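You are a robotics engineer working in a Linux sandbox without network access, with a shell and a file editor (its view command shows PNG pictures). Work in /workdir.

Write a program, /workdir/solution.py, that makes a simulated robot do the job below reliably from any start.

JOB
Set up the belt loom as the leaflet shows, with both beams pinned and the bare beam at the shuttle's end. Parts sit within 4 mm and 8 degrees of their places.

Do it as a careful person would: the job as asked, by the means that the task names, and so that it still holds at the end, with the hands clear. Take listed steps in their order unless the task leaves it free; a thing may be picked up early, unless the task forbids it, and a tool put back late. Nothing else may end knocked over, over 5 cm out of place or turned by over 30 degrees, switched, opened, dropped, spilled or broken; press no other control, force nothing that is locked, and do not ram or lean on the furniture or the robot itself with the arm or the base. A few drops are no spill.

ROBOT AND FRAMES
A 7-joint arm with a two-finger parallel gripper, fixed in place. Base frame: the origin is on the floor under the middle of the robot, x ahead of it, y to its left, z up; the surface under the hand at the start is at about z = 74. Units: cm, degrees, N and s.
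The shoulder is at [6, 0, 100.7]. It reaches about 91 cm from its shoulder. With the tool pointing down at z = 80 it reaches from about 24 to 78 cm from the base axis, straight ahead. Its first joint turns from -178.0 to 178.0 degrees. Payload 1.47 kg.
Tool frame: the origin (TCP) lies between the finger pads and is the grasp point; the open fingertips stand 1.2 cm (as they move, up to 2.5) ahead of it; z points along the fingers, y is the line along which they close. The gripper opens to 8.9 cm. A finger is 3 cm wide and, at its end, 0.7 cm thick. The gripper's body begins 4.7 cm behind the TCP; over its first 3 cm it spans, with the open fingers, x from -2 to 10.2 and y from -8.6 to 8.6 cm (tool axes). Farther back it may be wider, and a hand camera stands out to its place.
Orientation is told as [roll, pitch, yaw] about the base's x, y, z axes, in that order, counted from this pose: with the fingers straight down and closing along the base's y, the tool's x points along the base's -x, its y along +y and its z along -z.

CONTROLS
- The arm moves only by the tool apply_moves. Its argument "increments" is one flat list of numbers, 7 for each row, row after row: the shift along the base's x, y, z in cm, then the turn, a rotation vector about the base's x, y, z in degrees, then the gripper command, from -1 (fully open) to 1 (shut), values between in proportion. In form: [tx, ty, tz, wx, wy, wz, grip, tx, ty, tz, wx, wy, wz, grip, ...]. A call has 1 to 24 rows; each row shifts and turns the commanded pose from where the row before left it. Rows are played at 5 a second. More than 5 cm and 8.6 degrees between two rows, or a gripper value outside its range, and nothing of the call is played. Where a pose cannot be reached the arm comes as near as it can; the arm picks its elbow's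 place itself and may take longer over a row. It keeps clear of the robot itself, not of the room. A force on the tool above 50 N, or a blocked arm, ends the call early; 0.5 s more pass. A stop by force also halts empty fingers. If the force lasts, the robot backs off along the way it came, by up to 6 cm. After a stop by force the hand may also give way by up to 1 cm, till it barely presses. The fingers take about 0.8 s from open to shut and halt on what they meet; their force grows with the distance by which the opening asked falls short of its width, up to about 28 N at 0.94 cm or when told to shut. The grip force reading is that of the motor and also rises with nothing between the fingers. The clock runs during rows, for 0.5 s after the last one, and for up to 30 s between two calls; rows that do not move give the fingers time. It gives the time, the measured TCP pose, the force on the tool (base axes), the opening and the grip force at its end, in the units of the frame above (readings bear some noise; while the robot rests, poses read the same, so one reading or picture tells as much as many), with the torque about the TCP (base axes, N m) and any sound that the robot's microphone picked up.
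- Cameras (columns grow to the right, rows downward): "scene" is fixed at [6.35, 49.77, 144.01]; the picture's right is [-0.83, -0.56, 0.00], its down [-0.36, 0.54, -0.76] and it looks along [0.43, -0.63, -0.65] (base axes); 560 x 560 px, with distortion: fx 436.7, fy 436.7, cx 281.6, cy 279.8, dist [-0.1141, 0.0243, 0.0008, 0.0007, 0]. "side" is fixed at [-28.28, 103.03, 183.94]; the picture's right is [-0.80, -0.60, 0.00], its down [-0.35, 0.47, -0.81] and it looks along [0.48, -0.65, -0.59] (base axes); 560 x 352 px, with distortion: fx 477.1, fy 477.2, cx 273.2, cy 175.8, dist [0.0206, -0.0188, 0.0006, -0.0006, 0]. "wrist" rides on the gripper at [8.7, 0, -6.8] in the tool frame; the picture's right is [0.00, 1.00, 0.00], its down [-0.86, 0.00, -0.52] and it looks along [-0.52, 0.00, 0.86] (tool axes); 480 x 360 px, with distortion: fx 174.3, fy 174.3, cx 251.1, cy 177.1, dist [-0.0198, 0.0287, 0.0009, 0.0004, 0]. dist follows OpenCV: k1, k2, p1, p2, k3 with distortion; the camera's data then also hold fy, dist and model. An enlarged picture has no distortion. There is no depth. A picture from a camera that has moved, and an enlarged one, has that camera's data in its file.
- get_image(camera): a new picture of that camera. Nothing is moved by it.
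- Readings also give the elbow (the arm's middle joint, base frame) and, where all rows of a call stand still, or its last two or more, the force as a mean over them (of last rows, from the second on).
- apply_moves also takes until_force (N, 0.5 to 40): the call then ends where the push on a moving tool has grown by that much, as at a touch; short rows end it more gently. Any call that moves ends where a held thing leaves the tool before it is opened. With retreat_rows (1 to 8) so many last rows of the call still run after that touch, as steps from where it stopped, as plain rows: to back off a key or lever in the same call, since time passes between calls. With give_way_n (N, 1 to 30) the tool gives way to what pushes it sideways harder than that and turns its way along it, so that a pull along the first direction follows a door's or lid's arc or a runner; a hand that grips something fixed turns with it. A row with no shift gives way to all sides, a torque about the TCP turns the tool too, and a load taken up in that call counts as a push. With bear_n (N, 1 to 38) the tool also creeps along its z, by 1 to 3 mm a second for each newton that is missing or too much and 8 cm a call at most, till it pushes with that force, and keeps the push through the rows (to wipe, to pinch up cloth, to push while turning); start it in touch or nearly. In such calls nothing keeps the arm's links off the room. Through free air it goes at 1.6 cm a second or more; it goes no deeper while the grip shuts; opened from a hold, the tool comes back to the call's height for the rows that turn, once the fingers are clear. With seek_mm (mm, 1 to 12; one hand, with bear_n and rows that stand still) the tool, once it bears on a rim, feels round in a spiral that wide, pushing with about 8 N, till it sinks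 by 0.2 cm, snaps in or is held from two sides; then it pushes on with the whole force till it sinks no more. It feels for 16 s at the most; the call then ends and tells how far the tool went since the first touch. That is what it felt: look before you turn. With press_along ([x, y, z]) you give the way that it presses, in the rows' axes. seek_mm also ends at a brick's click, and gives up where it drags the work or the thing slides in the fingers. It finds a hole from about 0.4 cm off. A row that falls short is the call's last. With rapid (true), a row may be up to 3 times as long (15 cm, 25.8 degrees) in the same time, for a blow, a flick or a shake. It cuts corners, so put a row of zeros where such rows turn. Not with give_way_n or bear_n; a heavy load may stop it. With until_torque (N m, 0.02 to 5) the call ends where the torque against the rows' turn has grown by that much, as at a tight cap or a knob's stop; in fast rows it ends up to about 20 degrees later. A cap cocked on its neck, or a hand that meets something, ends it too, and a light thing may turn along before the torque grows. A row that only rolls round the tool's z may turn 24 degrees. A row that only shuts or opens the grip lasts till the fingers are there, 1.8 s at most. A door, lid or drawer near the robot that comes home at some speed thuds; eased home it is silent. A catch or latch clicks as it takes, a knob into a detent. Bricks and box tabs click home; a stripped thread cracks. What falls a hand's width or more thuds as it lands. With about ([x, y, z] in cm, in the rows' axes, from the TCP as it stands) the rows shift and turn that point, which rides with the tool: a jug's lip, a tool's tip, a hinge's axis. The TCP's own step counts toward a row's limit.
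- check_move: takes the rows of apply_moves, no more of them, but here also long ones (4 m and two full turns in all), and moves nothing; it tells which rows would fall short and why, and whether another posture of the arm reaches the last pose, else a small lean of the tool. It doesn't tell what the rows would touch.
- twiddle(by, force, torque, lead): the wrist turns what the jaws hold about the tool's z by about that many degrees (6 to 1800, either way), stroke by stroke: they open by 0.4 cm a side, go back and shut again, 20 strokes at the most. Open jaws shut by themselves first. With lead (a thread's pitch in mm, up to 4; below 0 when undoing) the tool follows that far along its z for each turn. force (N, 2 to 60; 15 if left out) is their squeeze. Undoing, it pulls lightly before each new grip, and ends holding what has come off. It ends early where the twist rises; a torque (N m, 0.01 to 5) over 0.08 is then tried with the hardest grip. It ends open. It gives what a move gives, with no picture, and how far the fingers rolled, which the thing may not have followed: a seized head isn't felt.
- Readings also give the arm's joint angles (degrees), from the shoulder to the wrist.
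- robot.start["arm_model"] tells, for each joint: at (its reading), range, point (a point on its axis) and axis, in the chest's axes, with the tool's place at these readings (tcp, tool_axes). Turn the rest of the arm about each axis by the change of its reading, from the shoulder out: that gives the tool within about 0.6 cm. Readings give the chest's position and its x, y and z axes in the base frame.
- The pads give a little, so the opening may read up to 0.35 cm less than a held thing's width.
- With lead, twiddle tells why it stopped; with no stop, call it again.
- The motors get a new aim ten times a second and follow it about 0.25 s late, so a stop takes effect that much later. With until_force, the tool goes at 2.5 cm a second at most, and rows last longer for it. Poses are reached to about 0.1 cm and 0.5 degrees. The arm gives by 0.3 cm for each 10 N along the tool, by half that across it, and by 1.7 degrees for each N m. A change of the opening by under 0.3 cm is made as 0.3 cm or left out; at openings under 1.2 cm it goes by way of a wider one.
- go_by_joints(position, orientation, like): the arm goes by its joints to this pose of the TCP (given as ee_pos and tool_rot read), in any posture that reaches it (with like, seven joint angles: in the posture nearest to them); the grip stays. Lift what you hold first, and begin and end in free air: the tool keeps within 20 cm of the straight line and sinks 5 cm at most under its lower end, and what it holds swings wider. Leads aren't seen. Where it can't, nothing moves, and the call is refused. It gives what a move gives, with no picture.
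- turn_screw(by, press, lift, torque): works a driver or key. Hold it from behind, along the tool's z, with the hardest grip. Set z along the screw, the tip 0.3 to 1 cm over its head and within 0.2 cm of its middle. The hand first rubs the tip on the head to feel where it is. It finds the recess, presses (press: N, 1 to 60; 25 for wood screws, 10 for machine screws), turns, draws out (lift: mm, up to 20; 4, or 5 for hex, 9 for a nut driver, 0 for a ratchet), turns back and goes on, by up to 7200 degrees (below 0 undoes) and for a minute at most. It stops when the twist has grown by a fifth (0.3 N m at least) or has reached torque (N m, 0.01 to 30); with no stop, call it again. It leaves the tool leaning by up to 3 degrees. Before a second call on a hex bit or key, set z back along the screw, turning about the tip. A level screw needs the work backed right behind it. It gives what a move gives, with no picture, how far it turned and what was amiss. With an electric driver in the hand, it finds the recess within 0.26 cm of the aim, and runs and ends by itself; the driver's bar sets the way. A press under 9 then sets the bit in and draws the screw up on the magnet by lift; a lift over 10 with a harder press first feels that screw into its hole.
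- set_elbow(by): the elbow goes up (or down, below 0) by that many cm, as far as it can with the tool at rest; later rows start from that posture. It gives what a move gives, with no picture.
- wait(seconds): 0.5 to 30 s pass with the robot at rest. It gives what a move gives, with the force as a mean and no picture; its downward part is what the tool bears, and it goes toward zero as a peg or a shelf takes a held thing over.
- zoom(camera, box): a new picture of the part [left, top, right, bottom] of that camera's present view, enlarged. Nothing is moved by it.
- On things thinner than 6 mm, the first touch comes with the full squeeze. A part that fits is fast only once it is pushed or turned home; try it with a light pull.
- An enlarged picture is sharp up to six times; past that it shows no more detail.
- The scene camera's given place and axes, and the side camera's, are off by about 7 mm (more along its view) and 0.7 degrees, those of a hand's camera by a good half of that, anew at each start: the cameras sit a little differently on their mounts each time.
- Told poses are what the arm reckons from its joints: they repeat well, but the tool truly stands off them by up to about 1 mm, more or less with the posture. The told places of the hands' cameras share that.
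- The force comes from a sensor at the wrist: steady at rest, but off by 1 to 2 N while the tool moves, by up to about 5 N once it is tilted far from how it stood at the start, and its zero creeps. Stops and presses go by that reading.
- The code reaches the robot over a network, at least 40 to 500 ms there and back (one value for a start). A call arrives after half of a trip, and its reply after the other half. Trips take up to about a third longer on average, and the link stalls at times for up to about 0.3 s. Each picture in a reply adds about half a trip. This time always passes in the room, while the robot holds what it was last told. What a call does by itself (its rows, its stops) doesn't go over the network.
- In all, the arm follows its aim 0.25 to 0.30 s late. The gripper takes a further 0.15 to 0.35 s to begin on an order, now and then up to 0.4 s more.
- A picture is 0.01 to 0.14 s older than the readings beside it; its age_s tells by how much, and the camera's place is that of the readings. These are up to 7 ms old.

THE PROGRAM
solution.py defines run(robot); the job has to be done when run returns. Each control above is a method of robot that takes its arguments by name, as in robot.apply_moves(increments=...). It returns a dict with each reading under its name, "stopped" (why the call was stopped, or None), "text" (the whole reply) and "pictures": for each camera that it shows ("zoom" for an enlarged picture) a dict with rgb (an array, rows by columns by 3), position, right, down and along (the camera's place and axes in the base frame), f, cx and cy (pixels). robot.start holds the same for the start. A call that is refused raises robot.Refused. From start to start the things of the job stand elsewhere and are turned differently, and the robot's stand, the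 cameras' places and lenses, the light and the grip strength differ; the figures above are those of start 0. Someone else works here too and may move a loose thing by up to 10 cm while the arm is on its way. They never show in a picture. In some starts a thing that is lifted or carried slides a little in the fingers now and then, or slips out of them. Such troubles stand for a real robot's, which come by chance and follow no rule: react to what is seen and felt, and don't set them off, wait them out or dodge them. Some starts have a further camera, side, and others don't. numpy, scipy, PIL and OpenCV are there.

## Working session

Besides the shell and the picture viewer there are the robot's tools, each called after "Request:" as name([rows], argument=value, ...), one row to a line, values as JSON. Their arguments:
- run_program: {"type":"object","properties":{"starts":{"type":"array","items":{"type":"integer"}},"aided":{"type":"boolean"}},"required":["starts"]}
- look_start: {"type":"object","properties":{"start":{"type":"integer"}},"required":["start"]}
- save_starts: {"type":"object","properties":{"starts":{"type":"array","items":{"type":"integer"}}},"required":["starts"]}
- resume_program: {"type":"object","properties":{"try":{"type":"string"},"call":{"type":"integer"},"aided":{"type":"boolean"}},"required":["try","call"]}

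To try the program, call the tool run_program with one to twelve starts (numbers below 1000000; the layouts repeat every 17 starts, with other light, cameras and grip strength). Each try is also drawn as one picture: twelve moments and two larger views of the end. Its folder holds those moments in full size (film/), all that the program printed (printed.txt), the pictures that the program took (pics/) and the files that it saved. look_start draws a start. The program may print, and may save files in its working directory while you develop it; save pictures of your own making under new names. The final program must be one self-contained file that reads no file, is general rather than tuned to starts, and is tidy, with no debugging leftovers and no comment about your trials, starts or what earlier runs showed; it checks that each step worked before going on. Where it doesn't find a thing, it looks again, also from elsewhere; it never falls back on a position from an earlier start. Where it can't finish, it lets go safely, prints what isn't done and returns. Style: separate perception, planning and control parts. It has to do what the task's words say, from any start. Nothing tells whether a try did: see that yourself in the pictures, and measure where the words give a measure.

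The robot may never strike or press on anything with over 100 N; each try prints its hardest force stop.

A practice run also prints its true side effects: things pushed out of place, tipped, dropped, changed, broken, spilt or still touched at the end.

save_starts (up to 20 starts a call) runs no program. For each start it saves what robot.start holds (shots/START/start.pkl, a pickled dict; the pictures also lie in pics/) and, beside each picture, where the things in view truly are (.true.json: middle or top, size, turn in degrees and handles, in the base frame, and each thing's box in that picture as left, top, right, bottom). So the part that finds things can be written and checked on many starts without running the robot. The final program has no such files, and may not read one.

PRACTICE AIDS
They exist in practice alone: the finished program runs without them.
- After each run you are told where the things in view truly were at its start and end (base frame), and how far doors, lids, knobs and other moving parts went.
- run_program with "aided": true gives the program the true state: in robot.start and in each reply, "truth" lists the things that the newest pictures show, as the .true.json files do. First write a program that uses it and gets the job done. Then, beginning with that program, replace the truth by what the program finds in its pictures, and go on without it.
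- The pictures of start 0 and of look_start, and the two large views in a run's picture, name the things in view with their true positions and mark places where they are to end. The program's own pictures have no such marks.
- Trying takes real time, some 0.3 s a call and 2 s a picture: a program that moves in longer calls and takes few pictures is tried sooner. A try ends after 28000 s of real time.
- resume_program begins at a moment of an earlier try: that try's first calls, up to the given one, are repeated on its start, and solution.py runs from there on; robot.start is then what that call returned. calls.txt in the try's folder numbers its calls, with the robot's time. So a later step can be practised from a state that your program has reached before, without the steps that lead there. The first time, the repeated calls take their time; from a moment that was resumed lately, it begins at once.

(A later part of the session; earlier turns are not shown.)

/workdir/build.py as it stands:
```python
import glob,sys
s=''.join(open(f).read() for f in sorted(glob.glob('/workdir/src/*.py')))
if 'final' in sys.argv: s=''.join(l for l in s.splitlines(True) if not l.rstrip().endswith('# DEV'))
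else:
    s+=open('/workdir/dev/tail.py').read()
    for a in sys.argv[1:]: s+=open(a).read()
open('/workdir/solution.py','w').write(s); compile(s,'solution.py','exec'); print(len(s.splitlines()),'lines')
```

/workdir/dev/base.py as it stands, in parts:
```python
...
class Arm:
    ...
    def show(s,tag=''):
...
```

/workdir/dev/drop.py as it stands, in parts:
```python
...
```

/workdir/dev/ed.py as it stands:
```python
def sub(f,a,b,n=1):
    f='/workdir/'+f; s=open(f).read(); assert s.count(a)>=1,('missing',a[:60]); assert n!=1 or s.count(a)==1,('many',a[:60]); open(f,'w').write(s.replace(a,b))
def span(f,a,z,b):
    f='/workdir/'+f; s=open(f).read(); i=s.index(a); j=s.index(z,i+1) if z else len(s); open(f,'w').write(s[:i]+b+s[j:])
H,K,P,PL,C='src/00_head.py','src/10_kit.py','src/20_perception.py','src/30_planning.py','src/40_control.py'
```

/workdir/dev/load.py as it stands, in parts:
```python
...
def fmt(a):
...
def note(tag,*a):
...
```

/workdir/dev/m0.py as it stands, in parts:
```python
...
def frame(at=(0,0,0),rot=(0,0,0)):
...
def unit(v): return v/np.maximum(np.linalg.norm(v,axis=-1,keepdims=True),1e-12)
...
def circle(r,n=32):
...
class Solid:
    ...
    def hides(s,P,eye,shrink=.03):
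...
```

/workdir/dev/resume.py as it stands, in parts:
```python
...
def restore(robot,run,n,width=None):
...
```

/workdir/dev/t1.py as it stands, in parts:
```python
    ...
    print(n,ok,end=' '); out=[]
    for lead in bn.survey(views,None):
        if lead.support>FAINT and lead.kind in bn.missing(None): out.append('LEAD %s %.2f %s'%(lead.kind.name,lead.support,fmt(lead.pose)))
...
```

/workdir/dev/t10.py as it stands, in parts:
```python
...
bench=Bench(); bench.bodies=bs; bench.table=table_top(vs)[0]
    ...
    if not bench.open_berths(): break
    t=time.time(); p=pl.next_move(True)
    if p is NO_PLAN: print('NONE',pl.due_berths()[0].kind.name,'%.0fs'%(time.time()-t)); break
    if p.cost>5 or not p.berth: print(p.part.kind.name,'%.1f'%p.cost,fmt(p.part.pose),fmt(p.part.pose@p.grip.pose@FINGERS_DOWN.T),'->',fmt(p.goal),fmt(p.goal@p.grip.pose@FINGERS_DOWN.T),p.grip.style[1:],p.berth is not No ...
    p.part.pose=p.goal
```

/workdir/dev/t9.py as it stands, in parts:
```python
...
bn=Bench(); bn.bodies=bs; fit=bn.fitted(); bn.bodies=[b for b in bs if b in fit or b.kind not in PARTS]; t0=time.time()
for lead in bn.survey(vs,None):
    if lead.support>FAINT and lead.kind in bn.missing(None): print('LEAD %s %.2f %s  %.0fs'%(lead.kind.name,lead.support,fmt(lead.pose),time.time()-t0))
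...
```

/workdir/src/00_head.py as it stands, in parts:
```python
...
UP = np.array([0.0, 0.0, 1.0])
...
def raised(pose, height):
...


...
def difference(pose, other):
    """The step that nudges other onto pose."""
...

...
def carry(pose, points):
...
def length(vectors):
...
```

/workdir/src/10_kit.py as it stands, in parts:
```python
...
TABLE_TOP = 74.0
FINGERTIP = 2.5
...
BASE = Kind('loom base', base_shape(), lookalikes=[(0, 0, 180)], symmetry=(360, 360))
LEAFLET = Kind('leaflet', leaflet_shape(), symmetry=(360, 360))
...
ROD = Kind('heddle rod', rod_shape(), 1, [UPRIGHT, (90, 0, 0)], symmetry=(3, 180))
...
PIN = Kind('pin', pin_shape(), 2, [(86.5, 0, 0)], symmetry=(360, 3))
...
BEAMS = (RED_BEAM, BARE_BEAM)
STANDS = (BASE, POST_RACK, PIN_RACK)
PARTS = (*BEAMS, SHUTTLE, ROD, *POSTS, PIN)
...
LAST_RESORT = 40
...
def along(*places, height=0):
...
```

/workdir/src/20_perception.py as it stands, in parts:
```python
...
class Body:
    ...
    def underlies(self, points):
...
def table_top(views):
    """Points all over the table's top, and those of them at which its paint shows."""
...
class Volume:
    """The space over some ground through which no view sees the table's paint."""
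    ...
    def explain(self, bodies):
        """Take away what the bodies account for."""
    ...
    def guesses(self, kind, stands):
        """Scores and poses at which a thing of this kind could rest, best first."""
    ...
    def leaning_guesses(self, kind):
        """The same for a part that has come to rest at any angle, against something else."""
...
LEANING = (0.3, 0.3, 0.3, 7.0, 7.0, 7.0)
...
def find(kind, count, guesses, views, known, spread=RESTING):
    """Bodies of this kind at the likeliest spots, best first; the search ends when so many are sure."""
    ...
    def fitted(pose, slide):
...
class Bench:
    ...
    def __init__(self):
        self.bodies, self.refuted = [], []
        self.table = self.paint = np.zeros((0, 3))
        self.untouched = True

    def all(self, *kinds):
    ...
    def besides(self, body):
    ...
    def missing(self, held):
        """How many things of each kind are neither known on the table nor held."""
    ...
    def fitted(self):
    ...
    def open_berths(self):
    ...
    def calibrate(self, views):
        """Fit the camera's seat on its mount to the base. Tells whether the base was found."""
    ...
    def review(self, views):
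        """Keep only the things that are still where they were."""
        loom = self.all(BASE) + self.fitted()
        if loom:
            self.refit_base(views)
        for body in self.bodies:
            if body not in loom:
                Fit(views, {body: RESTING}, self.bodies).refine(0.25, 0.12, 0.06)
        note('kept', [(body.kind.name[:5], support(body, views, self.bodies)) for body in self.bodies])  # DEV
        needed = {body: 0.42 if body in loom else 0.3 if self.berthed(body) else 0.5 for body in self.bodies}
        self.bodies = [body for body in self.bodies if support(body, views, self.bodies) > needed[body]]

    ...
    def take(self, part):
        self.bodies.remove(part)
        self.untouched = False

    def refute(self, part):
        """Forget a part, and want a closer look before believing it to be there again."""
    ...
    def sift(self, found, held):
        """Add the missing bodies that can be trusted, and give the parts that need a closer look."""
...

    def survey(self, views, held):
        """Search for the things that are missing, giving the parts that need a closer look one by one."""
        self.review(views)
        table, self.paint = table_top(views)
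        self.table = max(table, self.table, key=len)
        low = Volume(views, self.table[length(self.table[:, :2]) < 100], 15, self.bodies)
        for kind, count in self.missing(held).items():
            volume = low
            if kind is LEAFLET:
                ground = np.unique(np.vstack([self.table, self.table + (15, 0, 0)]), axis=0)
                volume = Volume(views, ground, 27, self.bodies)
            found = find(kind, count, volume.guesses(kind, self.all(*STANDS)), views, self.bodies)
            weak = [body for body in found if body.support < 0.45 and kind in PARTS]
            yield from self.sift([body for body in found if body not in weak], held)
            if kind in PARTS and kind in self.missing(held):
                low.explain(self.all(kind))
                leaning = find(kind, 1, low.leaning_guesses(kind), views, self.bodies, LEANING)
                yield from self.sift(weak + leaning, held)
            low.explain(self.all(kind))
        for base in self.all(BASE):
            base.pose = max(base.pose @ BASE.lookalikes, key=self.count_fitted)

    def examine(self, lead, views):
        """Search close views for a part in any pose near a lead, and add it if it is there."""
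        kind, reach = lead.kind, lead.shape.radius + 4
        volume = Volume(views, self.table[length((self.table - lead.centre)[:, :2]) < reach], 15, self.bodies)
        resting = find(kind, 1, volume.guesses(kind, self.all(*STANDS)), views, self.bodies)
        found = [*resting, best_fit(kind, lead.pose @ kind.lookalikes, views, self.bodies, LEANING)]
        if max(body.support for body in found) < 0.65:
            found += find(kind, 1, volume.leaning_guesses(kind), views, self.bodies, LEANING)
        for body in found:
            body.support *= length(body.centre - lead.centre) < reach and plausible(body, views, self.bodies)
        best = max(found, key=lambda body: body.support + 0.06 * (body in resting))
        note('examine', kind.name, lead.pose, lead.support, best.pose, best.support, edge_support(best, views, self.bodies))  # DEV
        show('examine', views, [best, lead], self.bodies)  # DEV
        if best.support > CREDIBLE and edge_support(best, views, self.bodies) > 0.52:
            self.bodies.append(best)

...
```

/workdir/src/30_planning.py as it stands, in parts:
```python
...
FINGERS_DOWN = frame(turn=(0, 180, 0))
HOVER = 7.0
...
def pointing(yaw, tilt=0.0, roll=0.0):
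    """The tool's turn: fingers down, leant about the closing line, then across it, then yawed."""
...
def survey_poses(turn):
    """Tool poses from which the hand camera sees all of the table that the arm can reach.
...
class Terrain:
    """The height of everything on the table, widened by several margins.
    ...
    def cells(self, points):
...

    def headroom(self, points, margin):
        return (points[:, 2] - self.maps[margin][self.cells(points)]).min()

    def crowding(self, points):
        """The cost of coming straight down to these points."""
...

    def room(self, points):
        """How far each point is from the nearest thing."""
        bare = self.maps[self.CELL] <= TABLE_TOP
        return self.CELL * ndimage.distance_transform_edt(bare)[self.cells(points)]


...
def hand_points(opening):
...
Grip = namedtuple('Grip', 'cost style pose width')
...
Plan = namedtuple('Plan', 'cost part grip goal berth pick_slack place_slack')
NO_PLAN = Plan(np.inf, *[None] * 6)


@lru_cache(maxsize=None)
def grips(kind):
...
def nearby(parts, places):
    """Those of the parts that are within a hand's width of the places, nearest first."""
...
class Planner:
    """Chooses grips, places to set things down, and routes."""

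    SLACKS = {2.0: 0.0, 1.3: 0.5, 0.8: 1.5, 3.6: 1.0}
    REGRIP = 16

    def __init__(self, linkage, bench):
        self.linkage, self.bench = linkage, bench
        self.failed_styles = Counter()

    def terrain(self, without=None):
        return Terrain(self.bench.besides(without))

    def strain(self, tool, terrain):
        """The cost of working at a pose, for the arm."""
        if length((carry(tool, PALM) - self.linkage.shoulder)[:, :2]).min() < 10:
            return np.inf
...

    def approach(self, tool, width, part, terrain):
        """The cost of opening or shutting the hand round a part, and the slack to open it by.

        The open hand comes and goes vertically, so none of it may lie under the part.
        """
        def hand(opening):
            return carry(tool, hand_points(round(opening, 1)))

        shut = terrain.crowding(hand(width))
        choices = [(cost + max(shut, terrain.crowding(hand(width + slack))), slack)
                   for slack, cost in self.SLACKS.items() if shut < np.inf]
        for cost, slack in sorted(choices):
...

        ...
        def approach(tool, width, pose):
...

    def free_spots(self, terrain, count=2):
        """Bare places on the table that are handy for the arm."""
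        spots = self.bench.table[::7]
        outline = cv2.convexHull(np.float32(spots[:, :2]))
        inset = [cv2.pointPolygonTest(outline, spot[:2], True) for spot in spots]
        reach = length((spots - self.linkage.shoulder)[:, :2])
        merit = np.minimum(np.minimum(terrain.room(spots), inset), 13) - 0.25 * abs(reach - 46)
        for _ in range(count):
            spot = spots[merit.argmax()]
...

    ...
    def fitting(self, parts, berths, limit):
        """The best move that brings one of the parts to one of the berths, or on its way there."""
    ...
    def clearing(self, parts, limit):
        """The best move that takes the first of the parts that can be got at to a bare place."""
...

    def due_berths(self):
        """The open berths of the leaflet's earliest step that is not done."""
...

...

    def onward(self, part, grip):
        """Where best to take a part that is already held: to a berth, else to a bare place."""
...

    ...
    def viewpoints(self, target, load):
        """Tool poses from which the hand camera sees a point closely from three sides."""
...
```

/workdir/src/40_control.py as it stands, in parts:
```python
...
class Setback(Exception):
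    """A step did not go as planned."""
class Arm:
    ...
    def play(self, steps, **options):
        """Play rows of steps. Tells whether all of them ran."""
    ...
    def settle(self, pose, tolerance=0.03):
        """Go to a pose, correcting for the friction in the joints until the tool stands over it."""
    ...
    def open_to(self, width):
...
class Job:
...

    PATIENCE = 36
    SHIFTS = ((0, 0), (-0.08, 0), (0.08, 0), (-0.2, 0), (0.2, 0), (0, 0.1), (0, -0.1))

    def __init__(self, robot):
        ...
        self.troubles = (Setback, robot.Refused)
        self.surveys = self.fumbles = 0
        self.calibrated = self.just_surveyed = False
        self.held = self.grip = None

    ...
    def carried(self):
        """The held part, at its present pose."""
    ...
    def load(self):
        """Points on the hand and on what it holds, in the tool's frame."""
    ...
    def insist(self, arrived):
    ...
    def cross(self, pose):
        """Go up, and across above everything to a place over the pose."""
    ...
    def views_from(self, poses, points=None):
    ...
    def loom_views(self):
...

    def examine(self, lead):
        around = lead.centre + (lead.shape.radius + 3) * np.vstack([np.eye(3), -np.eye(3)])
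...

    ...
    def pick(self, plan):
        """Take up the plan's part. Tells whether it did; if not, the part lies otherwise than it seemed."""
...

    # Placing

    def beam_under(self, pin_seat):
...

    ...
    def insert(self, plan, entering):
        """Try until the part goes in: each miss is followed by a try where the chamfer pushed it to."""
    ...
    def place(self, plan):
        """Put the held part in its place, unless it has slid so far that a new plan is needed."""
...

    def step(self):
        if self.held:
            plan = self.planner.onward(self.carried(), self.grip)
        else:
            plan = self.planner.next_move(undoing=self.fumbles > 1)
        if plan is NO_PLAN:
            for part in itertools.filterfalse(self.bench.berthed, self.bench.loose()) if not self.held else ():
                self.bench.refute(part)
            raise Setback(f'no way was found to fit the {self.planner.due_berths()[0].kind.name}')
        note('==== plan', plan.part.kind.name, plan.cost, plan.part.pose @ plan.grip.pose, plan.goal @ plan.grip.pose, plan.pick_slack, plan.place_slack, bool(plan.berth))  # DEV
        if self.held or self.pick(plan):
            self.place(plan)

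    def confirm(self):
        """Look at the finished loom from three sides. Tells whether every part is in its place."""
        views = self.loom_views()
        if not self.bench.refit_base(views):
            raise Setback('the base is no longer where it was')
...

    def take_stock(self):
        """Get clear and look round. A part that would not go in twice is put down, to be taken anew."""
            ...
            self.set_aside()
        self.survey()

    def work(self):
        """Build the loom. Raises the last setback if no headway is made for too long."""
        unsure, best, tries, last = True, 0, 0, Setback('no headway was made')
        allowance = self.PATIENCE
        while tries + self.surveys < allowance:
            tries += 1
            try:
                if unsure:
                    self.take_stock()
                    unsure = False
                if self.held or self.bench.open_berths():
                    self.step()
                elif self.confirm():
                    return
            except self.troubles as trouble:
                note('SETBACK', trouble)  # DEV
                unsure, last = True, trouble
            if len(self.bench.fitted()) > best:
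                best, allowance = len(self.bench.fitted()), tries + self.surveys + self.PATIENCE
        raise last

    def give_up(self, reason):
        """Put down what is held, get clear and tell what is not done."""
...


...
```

View /tmp/a.png

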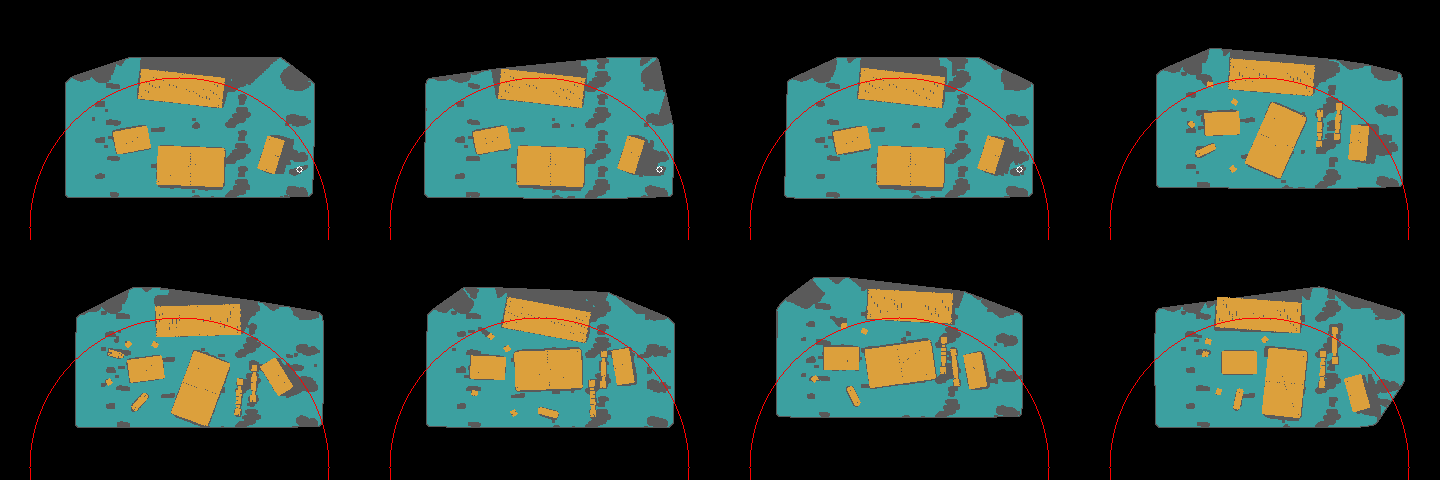

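```bash
cd /workdir && cat > /tmp/e.py <<'E'
exec(open('/workdir/dev/ed.py').read())
# ---- perception
span(P,'    def survey(self, views, held):','    def examine(self, lead','''    def search(self, views, held, middle, reach):
        """Search round a spot for the missing things, giving the parts that need a closer look one by one."""
        low = Volume(views, self.table_round(middle, reach), 15, self.bodies)
        for kind, count in self.missing(held).items():
            volume = low
            if kind is LEAFLET:
                ground = np.unique(np.vstack([self.table, self.table + (15, 0, 0)]), axis=0)
                volume = Volume(views, ground, 27, self.bodies)
            found = find(kind, count, volume.guesses(kind, self.all(*STANDS)), views, self.bodies)
            weak = [body for body in found if body.support < 0.45 and kind in PARTS]
            yield from self.sift([body for body in found if body not in weak], held)
            if kind in PARTS and kind in self.missing(held):
                low.explain(self.all(kind))
                leaning = find(kind, 1, low.leaning_guesses(kind), views, self.bodies, LEANING)
                yield from self.sift(weak + leaning, held)
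            low.explain(self.all(kind))
        for base in self.all(BASE):
            base.pose = max(base.pose @ BASE.lookalikes, key=self.count_fitted)

    def table_round(self, middle, reach):
        return self.table[length((self.table - middle)[:, :2]) < reach]

    def patches(self, spacing):
        """Spots that cover the table within reach, beginning where a part was last taken up."""
        ground = self.table_round(np.zeros(3), 85)
        _, tiles, sizes = np.unique((ground - ground.min(axis=0)) // spacing, axis=0,
                                    return_inverse=True, return_counts=True)
        spots = [ground[tiles.ravel() == tile].mean(axis=0) for tile in np.flatnonzero(sizes > 200)]
        return sorted(spots, key=lambda spot: length(spot - self.last_taken))

''')
sub(P,'''        volume = Volume(views, self.table[length((self.table - lead.centre)[:, :2]) < reach], 15, self.bodies)''','''        volume = Volume(views, self.table_round(lead.centre, reach), 15, self.bodies)''')
sub(P,'''        """Keep only the things that are still where they were."""
''','''        """Map the table anew, and keep only the things that are still where they were."""
        table, self.paint = table_top(views)
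        self.table = max(table, self.table, key=len)
''')
sub(P,'''        self.untouched = True
''','''        self.untouched, self.last_taken = True, np.zeros(3)
''')
sub(P,'''        self.untouched = False
''','''        self.untouched, self.last_taken = False, part.centre
''')
# ---- planning
sub(PL,'''    def headroom(self, points, margin):
        return (points[:, 2] - self.maps[margin][self.cells(points)]).min()
''','''    def heights_over(self, points, margin):
        return points[:, 2] - self.maps[margin][self.cells(points)]

    def headroom(self, points, margin):
        return self.heights_over(points, margin).min()
''')
sub(PL,'''    def room(self, points):
        """How far each point is from the nearest thing."""
        bare = self.maps[self.CELL] <= TABLE_TOP
''','''    def room(self, points, level=TABLE_TOP):
        """How far each point is from the nearest thing that rises above a level."""
        bare = self.maps[self.CELL] <= level
''')
sub(PL,'''NO_PLAN = Plan(np.inf, *[None] * 6)
''','''NO_PLAN = Plan(np.inf, *[None] * 6)
# A way to draw a part into the open: the pose in which the shut fingertips press on it, and their shift.
Drag = namedtuple('Drag', 'cost part tool shift')
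''')
sub(PL,'''    REGRIP = 16
''','''    REGRIP = 16
    # How the fingertips may press on a part: a cost, their tilt, and how far off their middle they touch.
    PRESSES = [(cost, way * tilt, way * side) for way in (-1, 1)
               for cost, tilt, side in ((0, 0, 0.3), (1.5, 0, 1.1), (6, 20, -1.5), (9, 40, -1.5))]
''')
sub(PL,'''    def free_spots(self, terrain, count=2):
        """Bare places on the table that are handy for the arm."""
        spots = self.bench.table[::7]
        outline = cv2.convexHull(np.float32(spots[:, :2]))
        inset = [cv2.pointPolygonTest(outline, spot[:2], True) for spot in spots]
        reach = length((spots - self.linkage.shoulder)[:, :2])
        merit = np.minimum(np.minimum(terrain.room(spots), inset), 13) - 0.25 * abs(reach - 46)
''','''    def inset(self, points):
        """How far each point is from the table's edge."""
        outline = cv2.convexHull(np.float32(self.bench.table[:, :2]))
        return np.array([cv2.pointPolygonTest(outline, point[:2], True) for point in points])

    def stretch(self, points):
        """How far each point is from where the arm works best."""
        return abs(length((points - self.linkage.shoulder)[:, :2]) - 46)

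    def free_spots(self, terrain, count=2):
        """Bare places on the table that are handy for the arm."""
        spots = self.bench.table[::7]
        merit = np.minimum(np.minimum(terrain.room(spots), self.inset(spots)), 13) - 0.25 * self.stretch(spots)
''')
span(PL,'    def due_berths','    def onward','''    def way_out(self, part, terrain):
        """The shift by which a part can slide to where it has more room, or None."""
        skin = carry(part.pose, part.shape.skin[0])
        level = skin[:, 2].min() + 0.4
        flanks, others = skin[skin[:, 2] > level], self.bench.besides(part)
        shifts = np.c_[np.vstack([(0, 0), circle(2.5), circle(5)]), np.zeros(49)]
        places = (flanks + shifts[:, None]).reshape(-1, 3)
        room = np.clip(np.minimum(terrain.room(places, level), self.inset(places)), None, 3)
        merit = (room - 0.05 * np.maximum(self.stretch(places), 20)).reshape(len(shifts), -1).mean(axis=1)

        def gap(shift):
            return min(other.gap(flanks + shift).min() for other in others)

        for index in np.argsort(-merit):
            if merit[index] < merit[0] + 0.15:
                return None
            if min(map(gap, np.linspace(shifts[index] / 6, shifts[index], 6))) > min(gap(0), 0) - 0.1:
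                return shifts[index]

    def dragging(self, parts):
        """The best way to draw one of the parts away from what keeps the fingers off it."""
        best = NO_PLAN
        for part in itertools.filterfalse(self.bench.berthed, parts):
            terrain, relief = self.terrain(part), Terrain([part])
            shift = self.way_out(part, terrain)
            if shift is None:
                continue
            skin = carry(part.pose, part.shape.skin[0])
            ridge = skin[relief.heights_over(skin, 0.5) > -0.4]
            heading = np.degrees(np.arctan2(shift[1], shift[0]))
            for spot, yaw, (cost, tilt, side) in itertools.product(
                    ridge[::1 + len(ridge) // 30], range(0, 360, 90), self.PRESSES):
                tool = frame(spot) @ pointing(heading + yaw, tilt) @ frame((side, 0, -FINGERTIP))
                hand = carry(tool, hand_points(0))
                cost += length(np.cross(spot - part.centre, unit(shift))) + 2 * bool(yaw % 180)
                if cost < best.cost and relief.headroom(hand, 0) > -0.6:
                    cost += max(terrain.crowding(hand + share * shift) for share in (0, 0.3, 0.6, 1))
                    if cost < best.cost and cost + self.strain(tool, terrain) < best.cost:
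                        best = Drag(cost + self.strain(tool, terrain), part, tool, shift)
        return best

    def due_berths(self):
        """The open berths of the leaflet's earliest step that is not done."""
        berths = self.bench.open_berths()
        return [berth for berth in berths if berth.kind is berths[0].kind]

    def uncovered(self, part):
        """Whether nothing is over the part, so that it can be lifted out."""
        points = carry(part.pose, part.shape.skin[0])
        return not any(other.hides(points, part.centre + 1000 * UP).any()
                       for other in self.bench.besides(part) if other.kind in (*BEAMS, PIN, ROD))

    def next_move(self, fumbles):
        """Fit a part that is due; but first take off what lies loose on the loom or is in the way.

        Where no easy grip does it, tight grips and drags take turns from one fumble to the next.
        In the end a fitted part that shuts a loose one in comes out again.
        """
        berths, loose = self.due_berths(), self.bench.loose()
        strays = [part for part in loose if self.bench.base.underlies(part.corners).any()]
        due = [part for part in strays or loose if part.kind is berths[0].kind]
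        if not due and not strays:
            return NO_PLAN
        places = np.array([part.centre for part in due + strays]
                          + [(self.bench.base.pose @ berth.pose)[:3, 3] for berth in berths])
        wanted = dict.fromkeys(strays + nearby([part for part in loose if part not in due], places) + due)

        def move(limit):
            plan = self.fitting(due, berths, limit)
            return self.clearing(wanted, limit) if plan is NO_PLAN else plan

        def undo():
            free = filter(self.uncovered, self.bench.fitted())
            return self.clearing(nearby(free, strays[0].corners), np.inf) if strays else NO_PLAN

        hard = [lambda: move(np.inf), lambda: self.dragging(wanted)]
        if fumbles and not fumbles % 2:
            hard.reverse()
        if fumbles > 1:
            hard.insert(0 if fumbles > 6 else 2, undo)
        plans = (tactic() for tactic in (lambda: move(LAST_RESORT), *hard))
        return next((plan for plan in plans if plan is not NO_PLAN), NO_PLAN)

''')
# ---- control
span(C,'    def examine(self, lead):','    def approach(self','''    def views_round(self, spot, reach):
        return self.views_from(self.planner.viewpoints(spot, self.load()),
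                               spot + reach * np.vstack([np.eye(3), -np.eye(3)]))

    def search(self, views, spot, reach):
        for lead in self.bench.search(views, self.held, spot, reach) if views else ():
            close_views = self.views_round(lead.centre, lead.shape.radius + 3)
            if close_views:
                self.bench.examine(lead, close_views)

    def survey(self):
        """Look over the whole table; then, while a part is missing, closely at one patch after another."""
        views = self.views_from(survey_poses(self.surveys))
        self.surveys += 1
        if not self.calibrated and self.bench.calibrate(views):
            self.calibrated = self.bench.calibrate(self.loom_views() + views)
        if self.calibrated:
            self.bench.review(views)
            self.search(views, np.zeros(3), 100)
        show('survey', views, self.bench.bodies, [])  # DEV
        if not self.bench.all(BASE):
            raise Setback('the base was not found')
        for spot in self.bench.patches(21):
            if not set(self.bench.missing(self.held)) & set(PARTS):
                break
            self.effort += 0.3
            views = self.views_round(spot, 17)
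            self.search(views, spot, 18)
            note('patch', spot, len(views), [kind.name for kind in self.bench.missing(self.held)])  # DEV
            if views: show('patch', views, self.bench.bodies, [])  # DEV
        self.just_surveyed = True

''')
sub(C,'''    # Placing
''','''    def drag(self, plan):
        """Press lightly on a part with the shut fingertips, and draw it along."""
        self.arm.open_to(0)
        self.approach(plan.tool, HOVER)
        self.bench.refute(plan.part)
        self.insist(self.arm.move(raised(plan.tool, 0.8), 0.7, until_force=4))
        self.arm.settle(raised(plan.tool, 0.8), 0.08)
        if not self.arm.move(raised(plan.tool, -0.7), 0.15, until_force=2):
            self.arm.play([np.r_[plan.shift / 10, 0, 0, 0]] * 10, bear_n=4, press_along=[0, 0, -1])
        note('dragged', difference(self.arm.tool, plan.tool)[:3], self.arm.reading['force'])  # DEV
        self.unsure = True

    # Placing
''')
span(C,'    def step(self):','    def confirm','''    def step(self):
        if self.held:
            plan = self.planner.onward(self.carried(), self.grip)
        else:
            plan = self.planner.next_move(self.fumbles)
        if plan is NO_PLAN:
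            for part in itertools.filterfalse(self.bench.berthed, self.bench.loose()) if not self.held else ():
                self.bench.refute(part)
            raise Setback(f'no way was found to fit the {self.planner.due_berths()[0].kind.name}')
        if isinstance(plan, Drag): note('==== plan drag', plan.part.kind.name, plan.cost, plan.tool, plan.shift)  # DEV
        else: note('==== plan', plan.part.kind.name, plan.cost, plan.part.pose @ plan.grip.pose, plan.goal @ plan.grip.pose, plan.pick_slack, plan.place_slack, bool(plan.berth))  # DEV
        if isinstance(plan, Drag):
            self.drag(plan)
        elif self.held or self.pick(plan):
            self.place(plan)

''')
span(C,'        self.survey()\n\n    def work','    def give_up','''        self.survey()
        self.unsure = False

    def work(self):
        """Build the loom. Raises the last setback if no headway is made for too long."""
        best, last = 0, Setback('no headway was made')
        while self.effort < self.PATIENCE:
            self.effort += 1
            try:
                if self.unsure:
                    self.take_stock()
                if self.held or self.bench.open_berths():
                    self.step()
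                elif self.confirm():
                    return
            except self.troubles as trouble:
                note('SETBACK', trouble)  # DEV
                self.unsure, last = True, trouble
            if len(self.bench.fitted()) > best:
                best, self.effort = len(self.bench.fitted()), 0
        raise last

''')
sub(C,'PATIENCE = 36','PATIENCE = 28')
sub(C,'''        self.surveys = self.fumbles = 0
''','''        self.surveys = self.fumbles = self.effort = 0
        self.unsure = True
''')
sub('dev/t10.py','pl.next_move(True)','pl.next_move(int(os.environ.get("F",1)))')
sub('dev/t10.py',"    if p.cost>5 or","    if isinstance(p,Drag): print('drag',p.part.kind.name,fmt(p.cost),fmt(p.tool@FINGERS_DOWN.T),fmt(p.shift),'%.0fs'%(time.time()-t)); p.part.pose=frame(p.shift)@p.part.pose; continue\n    if p.cost>5 or")
sub('dev/t9.py','for lead in bn.survey(vs,None):','bn.review(vs)\nfor lead in bn.search(vs,None,np.zeros(3),100):')
sub('dev/t1.py','    for lead in bn.survey(views,None):','    bn.review(views)\n    for lead in bn.search(views,None,np.zeros(3),100):')
E
python3 /tmp/e.py && python3 dev/t10.py 035_start64 39 | cut -c1-200; python3 dev/t10.py 035_start77 96| cut -c1-200; python3 dev/t10.py 033_start65 $(grep " show .* survey" runs/033_start65/log.txt | awk '$1>1090{print $3; exit}') | cut -c1-200; cat dev/resume.py dev/x4.py dev/cfg.json
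```

```text
[]
drag tall post 1.75 [71.99 3.93 78.75|0.0 0.0 -15.0] (-4.84 1.30 0.00) 10s
tall post 17.5 [67.91 4.62 75.14|89.6 -0.2 173.4] [68.41 8.93 77.51|-0.2 -29.6 -96.5] -> [49.22 -2.69 80.77|-0.0 0.0 -23.9] [50.17 -0.55 85.12|0.1 60.0 66.2] (2.48, (0, 3), -0.2) True 0s
[]
drag heddle rod 51.61 [57.97 -5.59 79.98|0.0 20.0 120.0] (-2.51 4.34 0.00) 119s
heddle rod 45.8 [54.01 -9.88 77.43|0.1 -0.0 -22.6] [56.84 -3.09 79.56|0.0 -15.9 -112.7] -> [39.50 -33.00 74.72|0.0 0.0 180.0] [39.50 -40.36 76.84|0.0 -16.0 90.0] (1.44, (6.75, 0), 0.3) False 59s
[]
drag pin 1.10 [36.87 6.19 80.05|0.0 0.0 60.0] (2.51 4.34 0.00) 19s
pin 41.1 [37.77 7.08 77.33|87.3 -0.0 -22.8] [38.78 9.48 79.51|0.0 -2.7 -112.8] -> [38.00 33.00 74.65|86.5 0.0 45.0] [36.14 34.86 76.79|-0.0 -3.5 -45.0] (0.8, (0, -2.5), 0.2) False 8s
pin 13.2 [38.00 33.00 74.65|86.5 0.0 45.0] [40.98 30.02 76.90|-0.0 26.5 -45.0] -> [32.40 4.98 79.75|0.1 -0.0 6.6] [32.17 6.95 84.10|0.0 -59.9 -83.4] (1.6, (0, 3.2), 0.2) True 0s
# restore(robot, RUN, n): a Job rebuilt from a dbg pickle, for resume_program
import glob
class _Res(_Spy):
    def __init__(s,r,st): _Spy.__init__(s,r); s.start=st
def restore(robot,run,n,width=None):
    d=pickle.load(open(glob.glob('/workdir/runs/%s/dbg/%03d_*.pkl'%(run,n))[0],'rb'))
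    st=pickle.load(open('/workdir/shots/%d/start.pkl'%(int(run.split('start')[1])%17),'rb'))
    st.update(robot.wait(seconds=.5)); st['pictures']=robot.get_image(camera='wrist')['pictures']
    job=Job(_Res(robot,st)); job.arm.camera.pose,job.arm.camera.paint=d['cam']; job.calibrated=True
    by={k.name:k for k in KINDS}; job.bench.bodies=[Body(by[a],p) for a,p in (d['screens'] if len(d['bodies'])<3 else [])+d['bodies'][:1 if len(d['bodies'])<3 else 99]]
    if width:
        job.held=job.bench.bodies.pop(); job.grip=Grip(0,None,None,inverse(job.held.pose)@d['tool'],width); job.arm.grip=1.
    return job
# resume after the beams; drop pins and rod
import json
def run(robot):
    cfg=json.load(open('/workdir/dev/cfg.json')); k=int(os.getcwd().split('/')[-1][:3])
    job=restore(robot,cfg['run'],cfg['n'],cfg.get('width'))
    _D['rg']=np.random.default_rng(cfg.get('seed',k)); _D['k']=[eval(a) for a in cfg['drop']]
    try:
        r=job.work()
        if r: job.give_up(r)
    except Exception: traceback.print_exc(file=_log); print(traceback.format_exc()[-300:])
    note('END real %.0f cpu %.0f'%(time.time()-_S['t0'],time.process_time()))
{"run":"017_start59","n":61,"seed":29,"drop":["PIN","PIN","PIN","ROD"]}
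```

```bash
cd /workdir && grep -c "def way_out" src/30_planning.py && cat > /tmp/e.py <<'E'
exec(open('/workdir/dev/ed.py').read())
span(PL,'    def way_out','    def due_berths','''    def ways_out(self, part, terrain):
        """The shifts by which a part can slide to where it has more room, each with its gain, best first."""
        skin = carry(part.pose, part.shape.skin[0])
        level = skin[:, 2].min() + 0.4
        flanks, others = skin[skin[:, 2] > level], self.bench.besides(part)
        shifts = np.pad(np.vstack([(0, 0), *(circle(way)[::2] for way in (1.5, 3, 5))]), ((0, 0), (0, 1)))
        places = (flanks + shifts[:, None]).reshape(-1, 3)
        room = np.minimum(np.minimum(terrain.room(places, level), self.inset(places)), 3)
        merit = (room - 0.05 * np.maximum(self.stretch(places), 20)).reshape(len(shifts), -1).mean(axis=1)

        def gap(shift):
            return min(other.gap(flanks + shift).min() for other in others)

        for index in np.argsort(-merit):
            shift, gain = shifts[index], merit[index] - merit[0]
            if gain > 0.15 and min(map(gap, np.linspace(shift / 6, shift, 6))) > min(gap(0), 0) - 0.1:
                yield shift, gain

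    def presses(self, part, shift):
        """The poses in which the shut fingertips touch the top of a part, each with a cost."""
        skin, relief = carry(part.pose, part.shape.skin[0]), Terrain([part])
        ridge = skin[relief.heights_over(skin, 0.5) > -0.4]
        heading = np.degrees(np.arctan2(shift[1], shift[0]))
        for spot, yaw, (cost, tilt, side) in itertools.product(ridge[::1 + len(ridge) // 30],
                                                               range(0, 360, 90), self.PRESSES):
            tool = frame(spot) @ pointing(heading + yaw, tilt) @ frame((side, 0, -FINGERTIP))
            if relief.headroom(carry(tool, hand_points(0)), 0) > -0.6:
                yield tool, cost + length(np.cross(spot - part.centre, unit(shift))) + 2 * bool(yaw % 180)

    def dragging(self, parts):
        """The best way to draw one of the parts away from what keeps the fingers off it."""
        best = NO_PLAN
        for part in itertools.filterfalse(self.bench.berthed, parts):
            terrain = self.terrain(part)
            for shift, gain in self.ways_out(part, terrain):
                for tool, cost in self.presses(part, shift) if -6 * gain < best.cost else ():
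                    hand = carry(tool, hand_points(0))
                    cost += max(terrain.crowding(hand + share * shift) for share in (0, 0.3, 0.6, 1)) - 6 * gain
                    if cost < best.cost and (cost := cost + self.strain(tool, terrain)) < best.cost:
                        best = Drag(cost, part, tool, shift)
        return best

''')
sub(PL,"(1.5, 0, 1.1), (6, 20","(1.5, 0, 1.2), (6, 20")
sub('dev/resume.py','Grip(0,None,None,','Grip(0,None,')
sub('dev/x4.py','''    try:
        r=job.work()
        if r: job.give_up(r)
''','''    job.bench.untouched=False; job.bench.last_taken=np.array(cfg.get('last',[0,0,0.])); job.PATIENCE=cfg.get('patience',14)
    try: job.work()
''')
E
python3 /tmp/e.py && (python3 dev/t10.py 035_start64 39 | cut -c1-200 & python3 dev/t10.py 035_start77 96| cut -c1-200; wait); for a in "64 549" "77 1215" "76 1560"; do set -- $a; awk -v t=$2 '{for(i=1;i<=NF;i++) if($i+0>=t-1 && $i+0<=t+1 && i>1){print; exit}}' runs/035_start$1/calls.txt | cut -c1-100; done; head -3 runs/035_start64/calls.txt | cut -c1-150
```

```text
1
[]
drag tall post -9.03 [72.02 4.01 78.75|0.0 0.0 -30.0] (-4.34 2.51 0.00) 13s
tall post 17.5 [68.41 5.83 75.14|89.6 -0.2 173.4] [68.91 10.14 77.51|-0.2 -29.6 -96.5] -> [49.22 -2.69 80.77|-0.0 0.0 -23.9] [50.17 -0.55 85.12|0.1 60.0 66.2] (2.48, (0, 3), -0.2) True 0s
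[]
drag heddle rod -7.41 [55.31 -13.55 80.63|0.0 0.0 150.0] (-2.61 1.50 0.00) 124s
heddle rod 15.5 [53.91 -12.72 77.43|0.1 -0.0 -22.6] [53.33 -14.11 79.88|-0.0 -0.1 67.4] -> [47.83 -11.52 84.78|0.0 0.0 159.7] [48.35 -10.12 87.23|0.0 -0.0 -110.3] (1.44, (-1.5, 0), 0.05) True 1s
298 549.3 s go_by_joints
662 1214.7 s go_by_joints
766 1559.6 s go_by_joints
1 1.0 s apply_moves
2 2.1 s apply_moves
3 5.5 s go_by_joints
```

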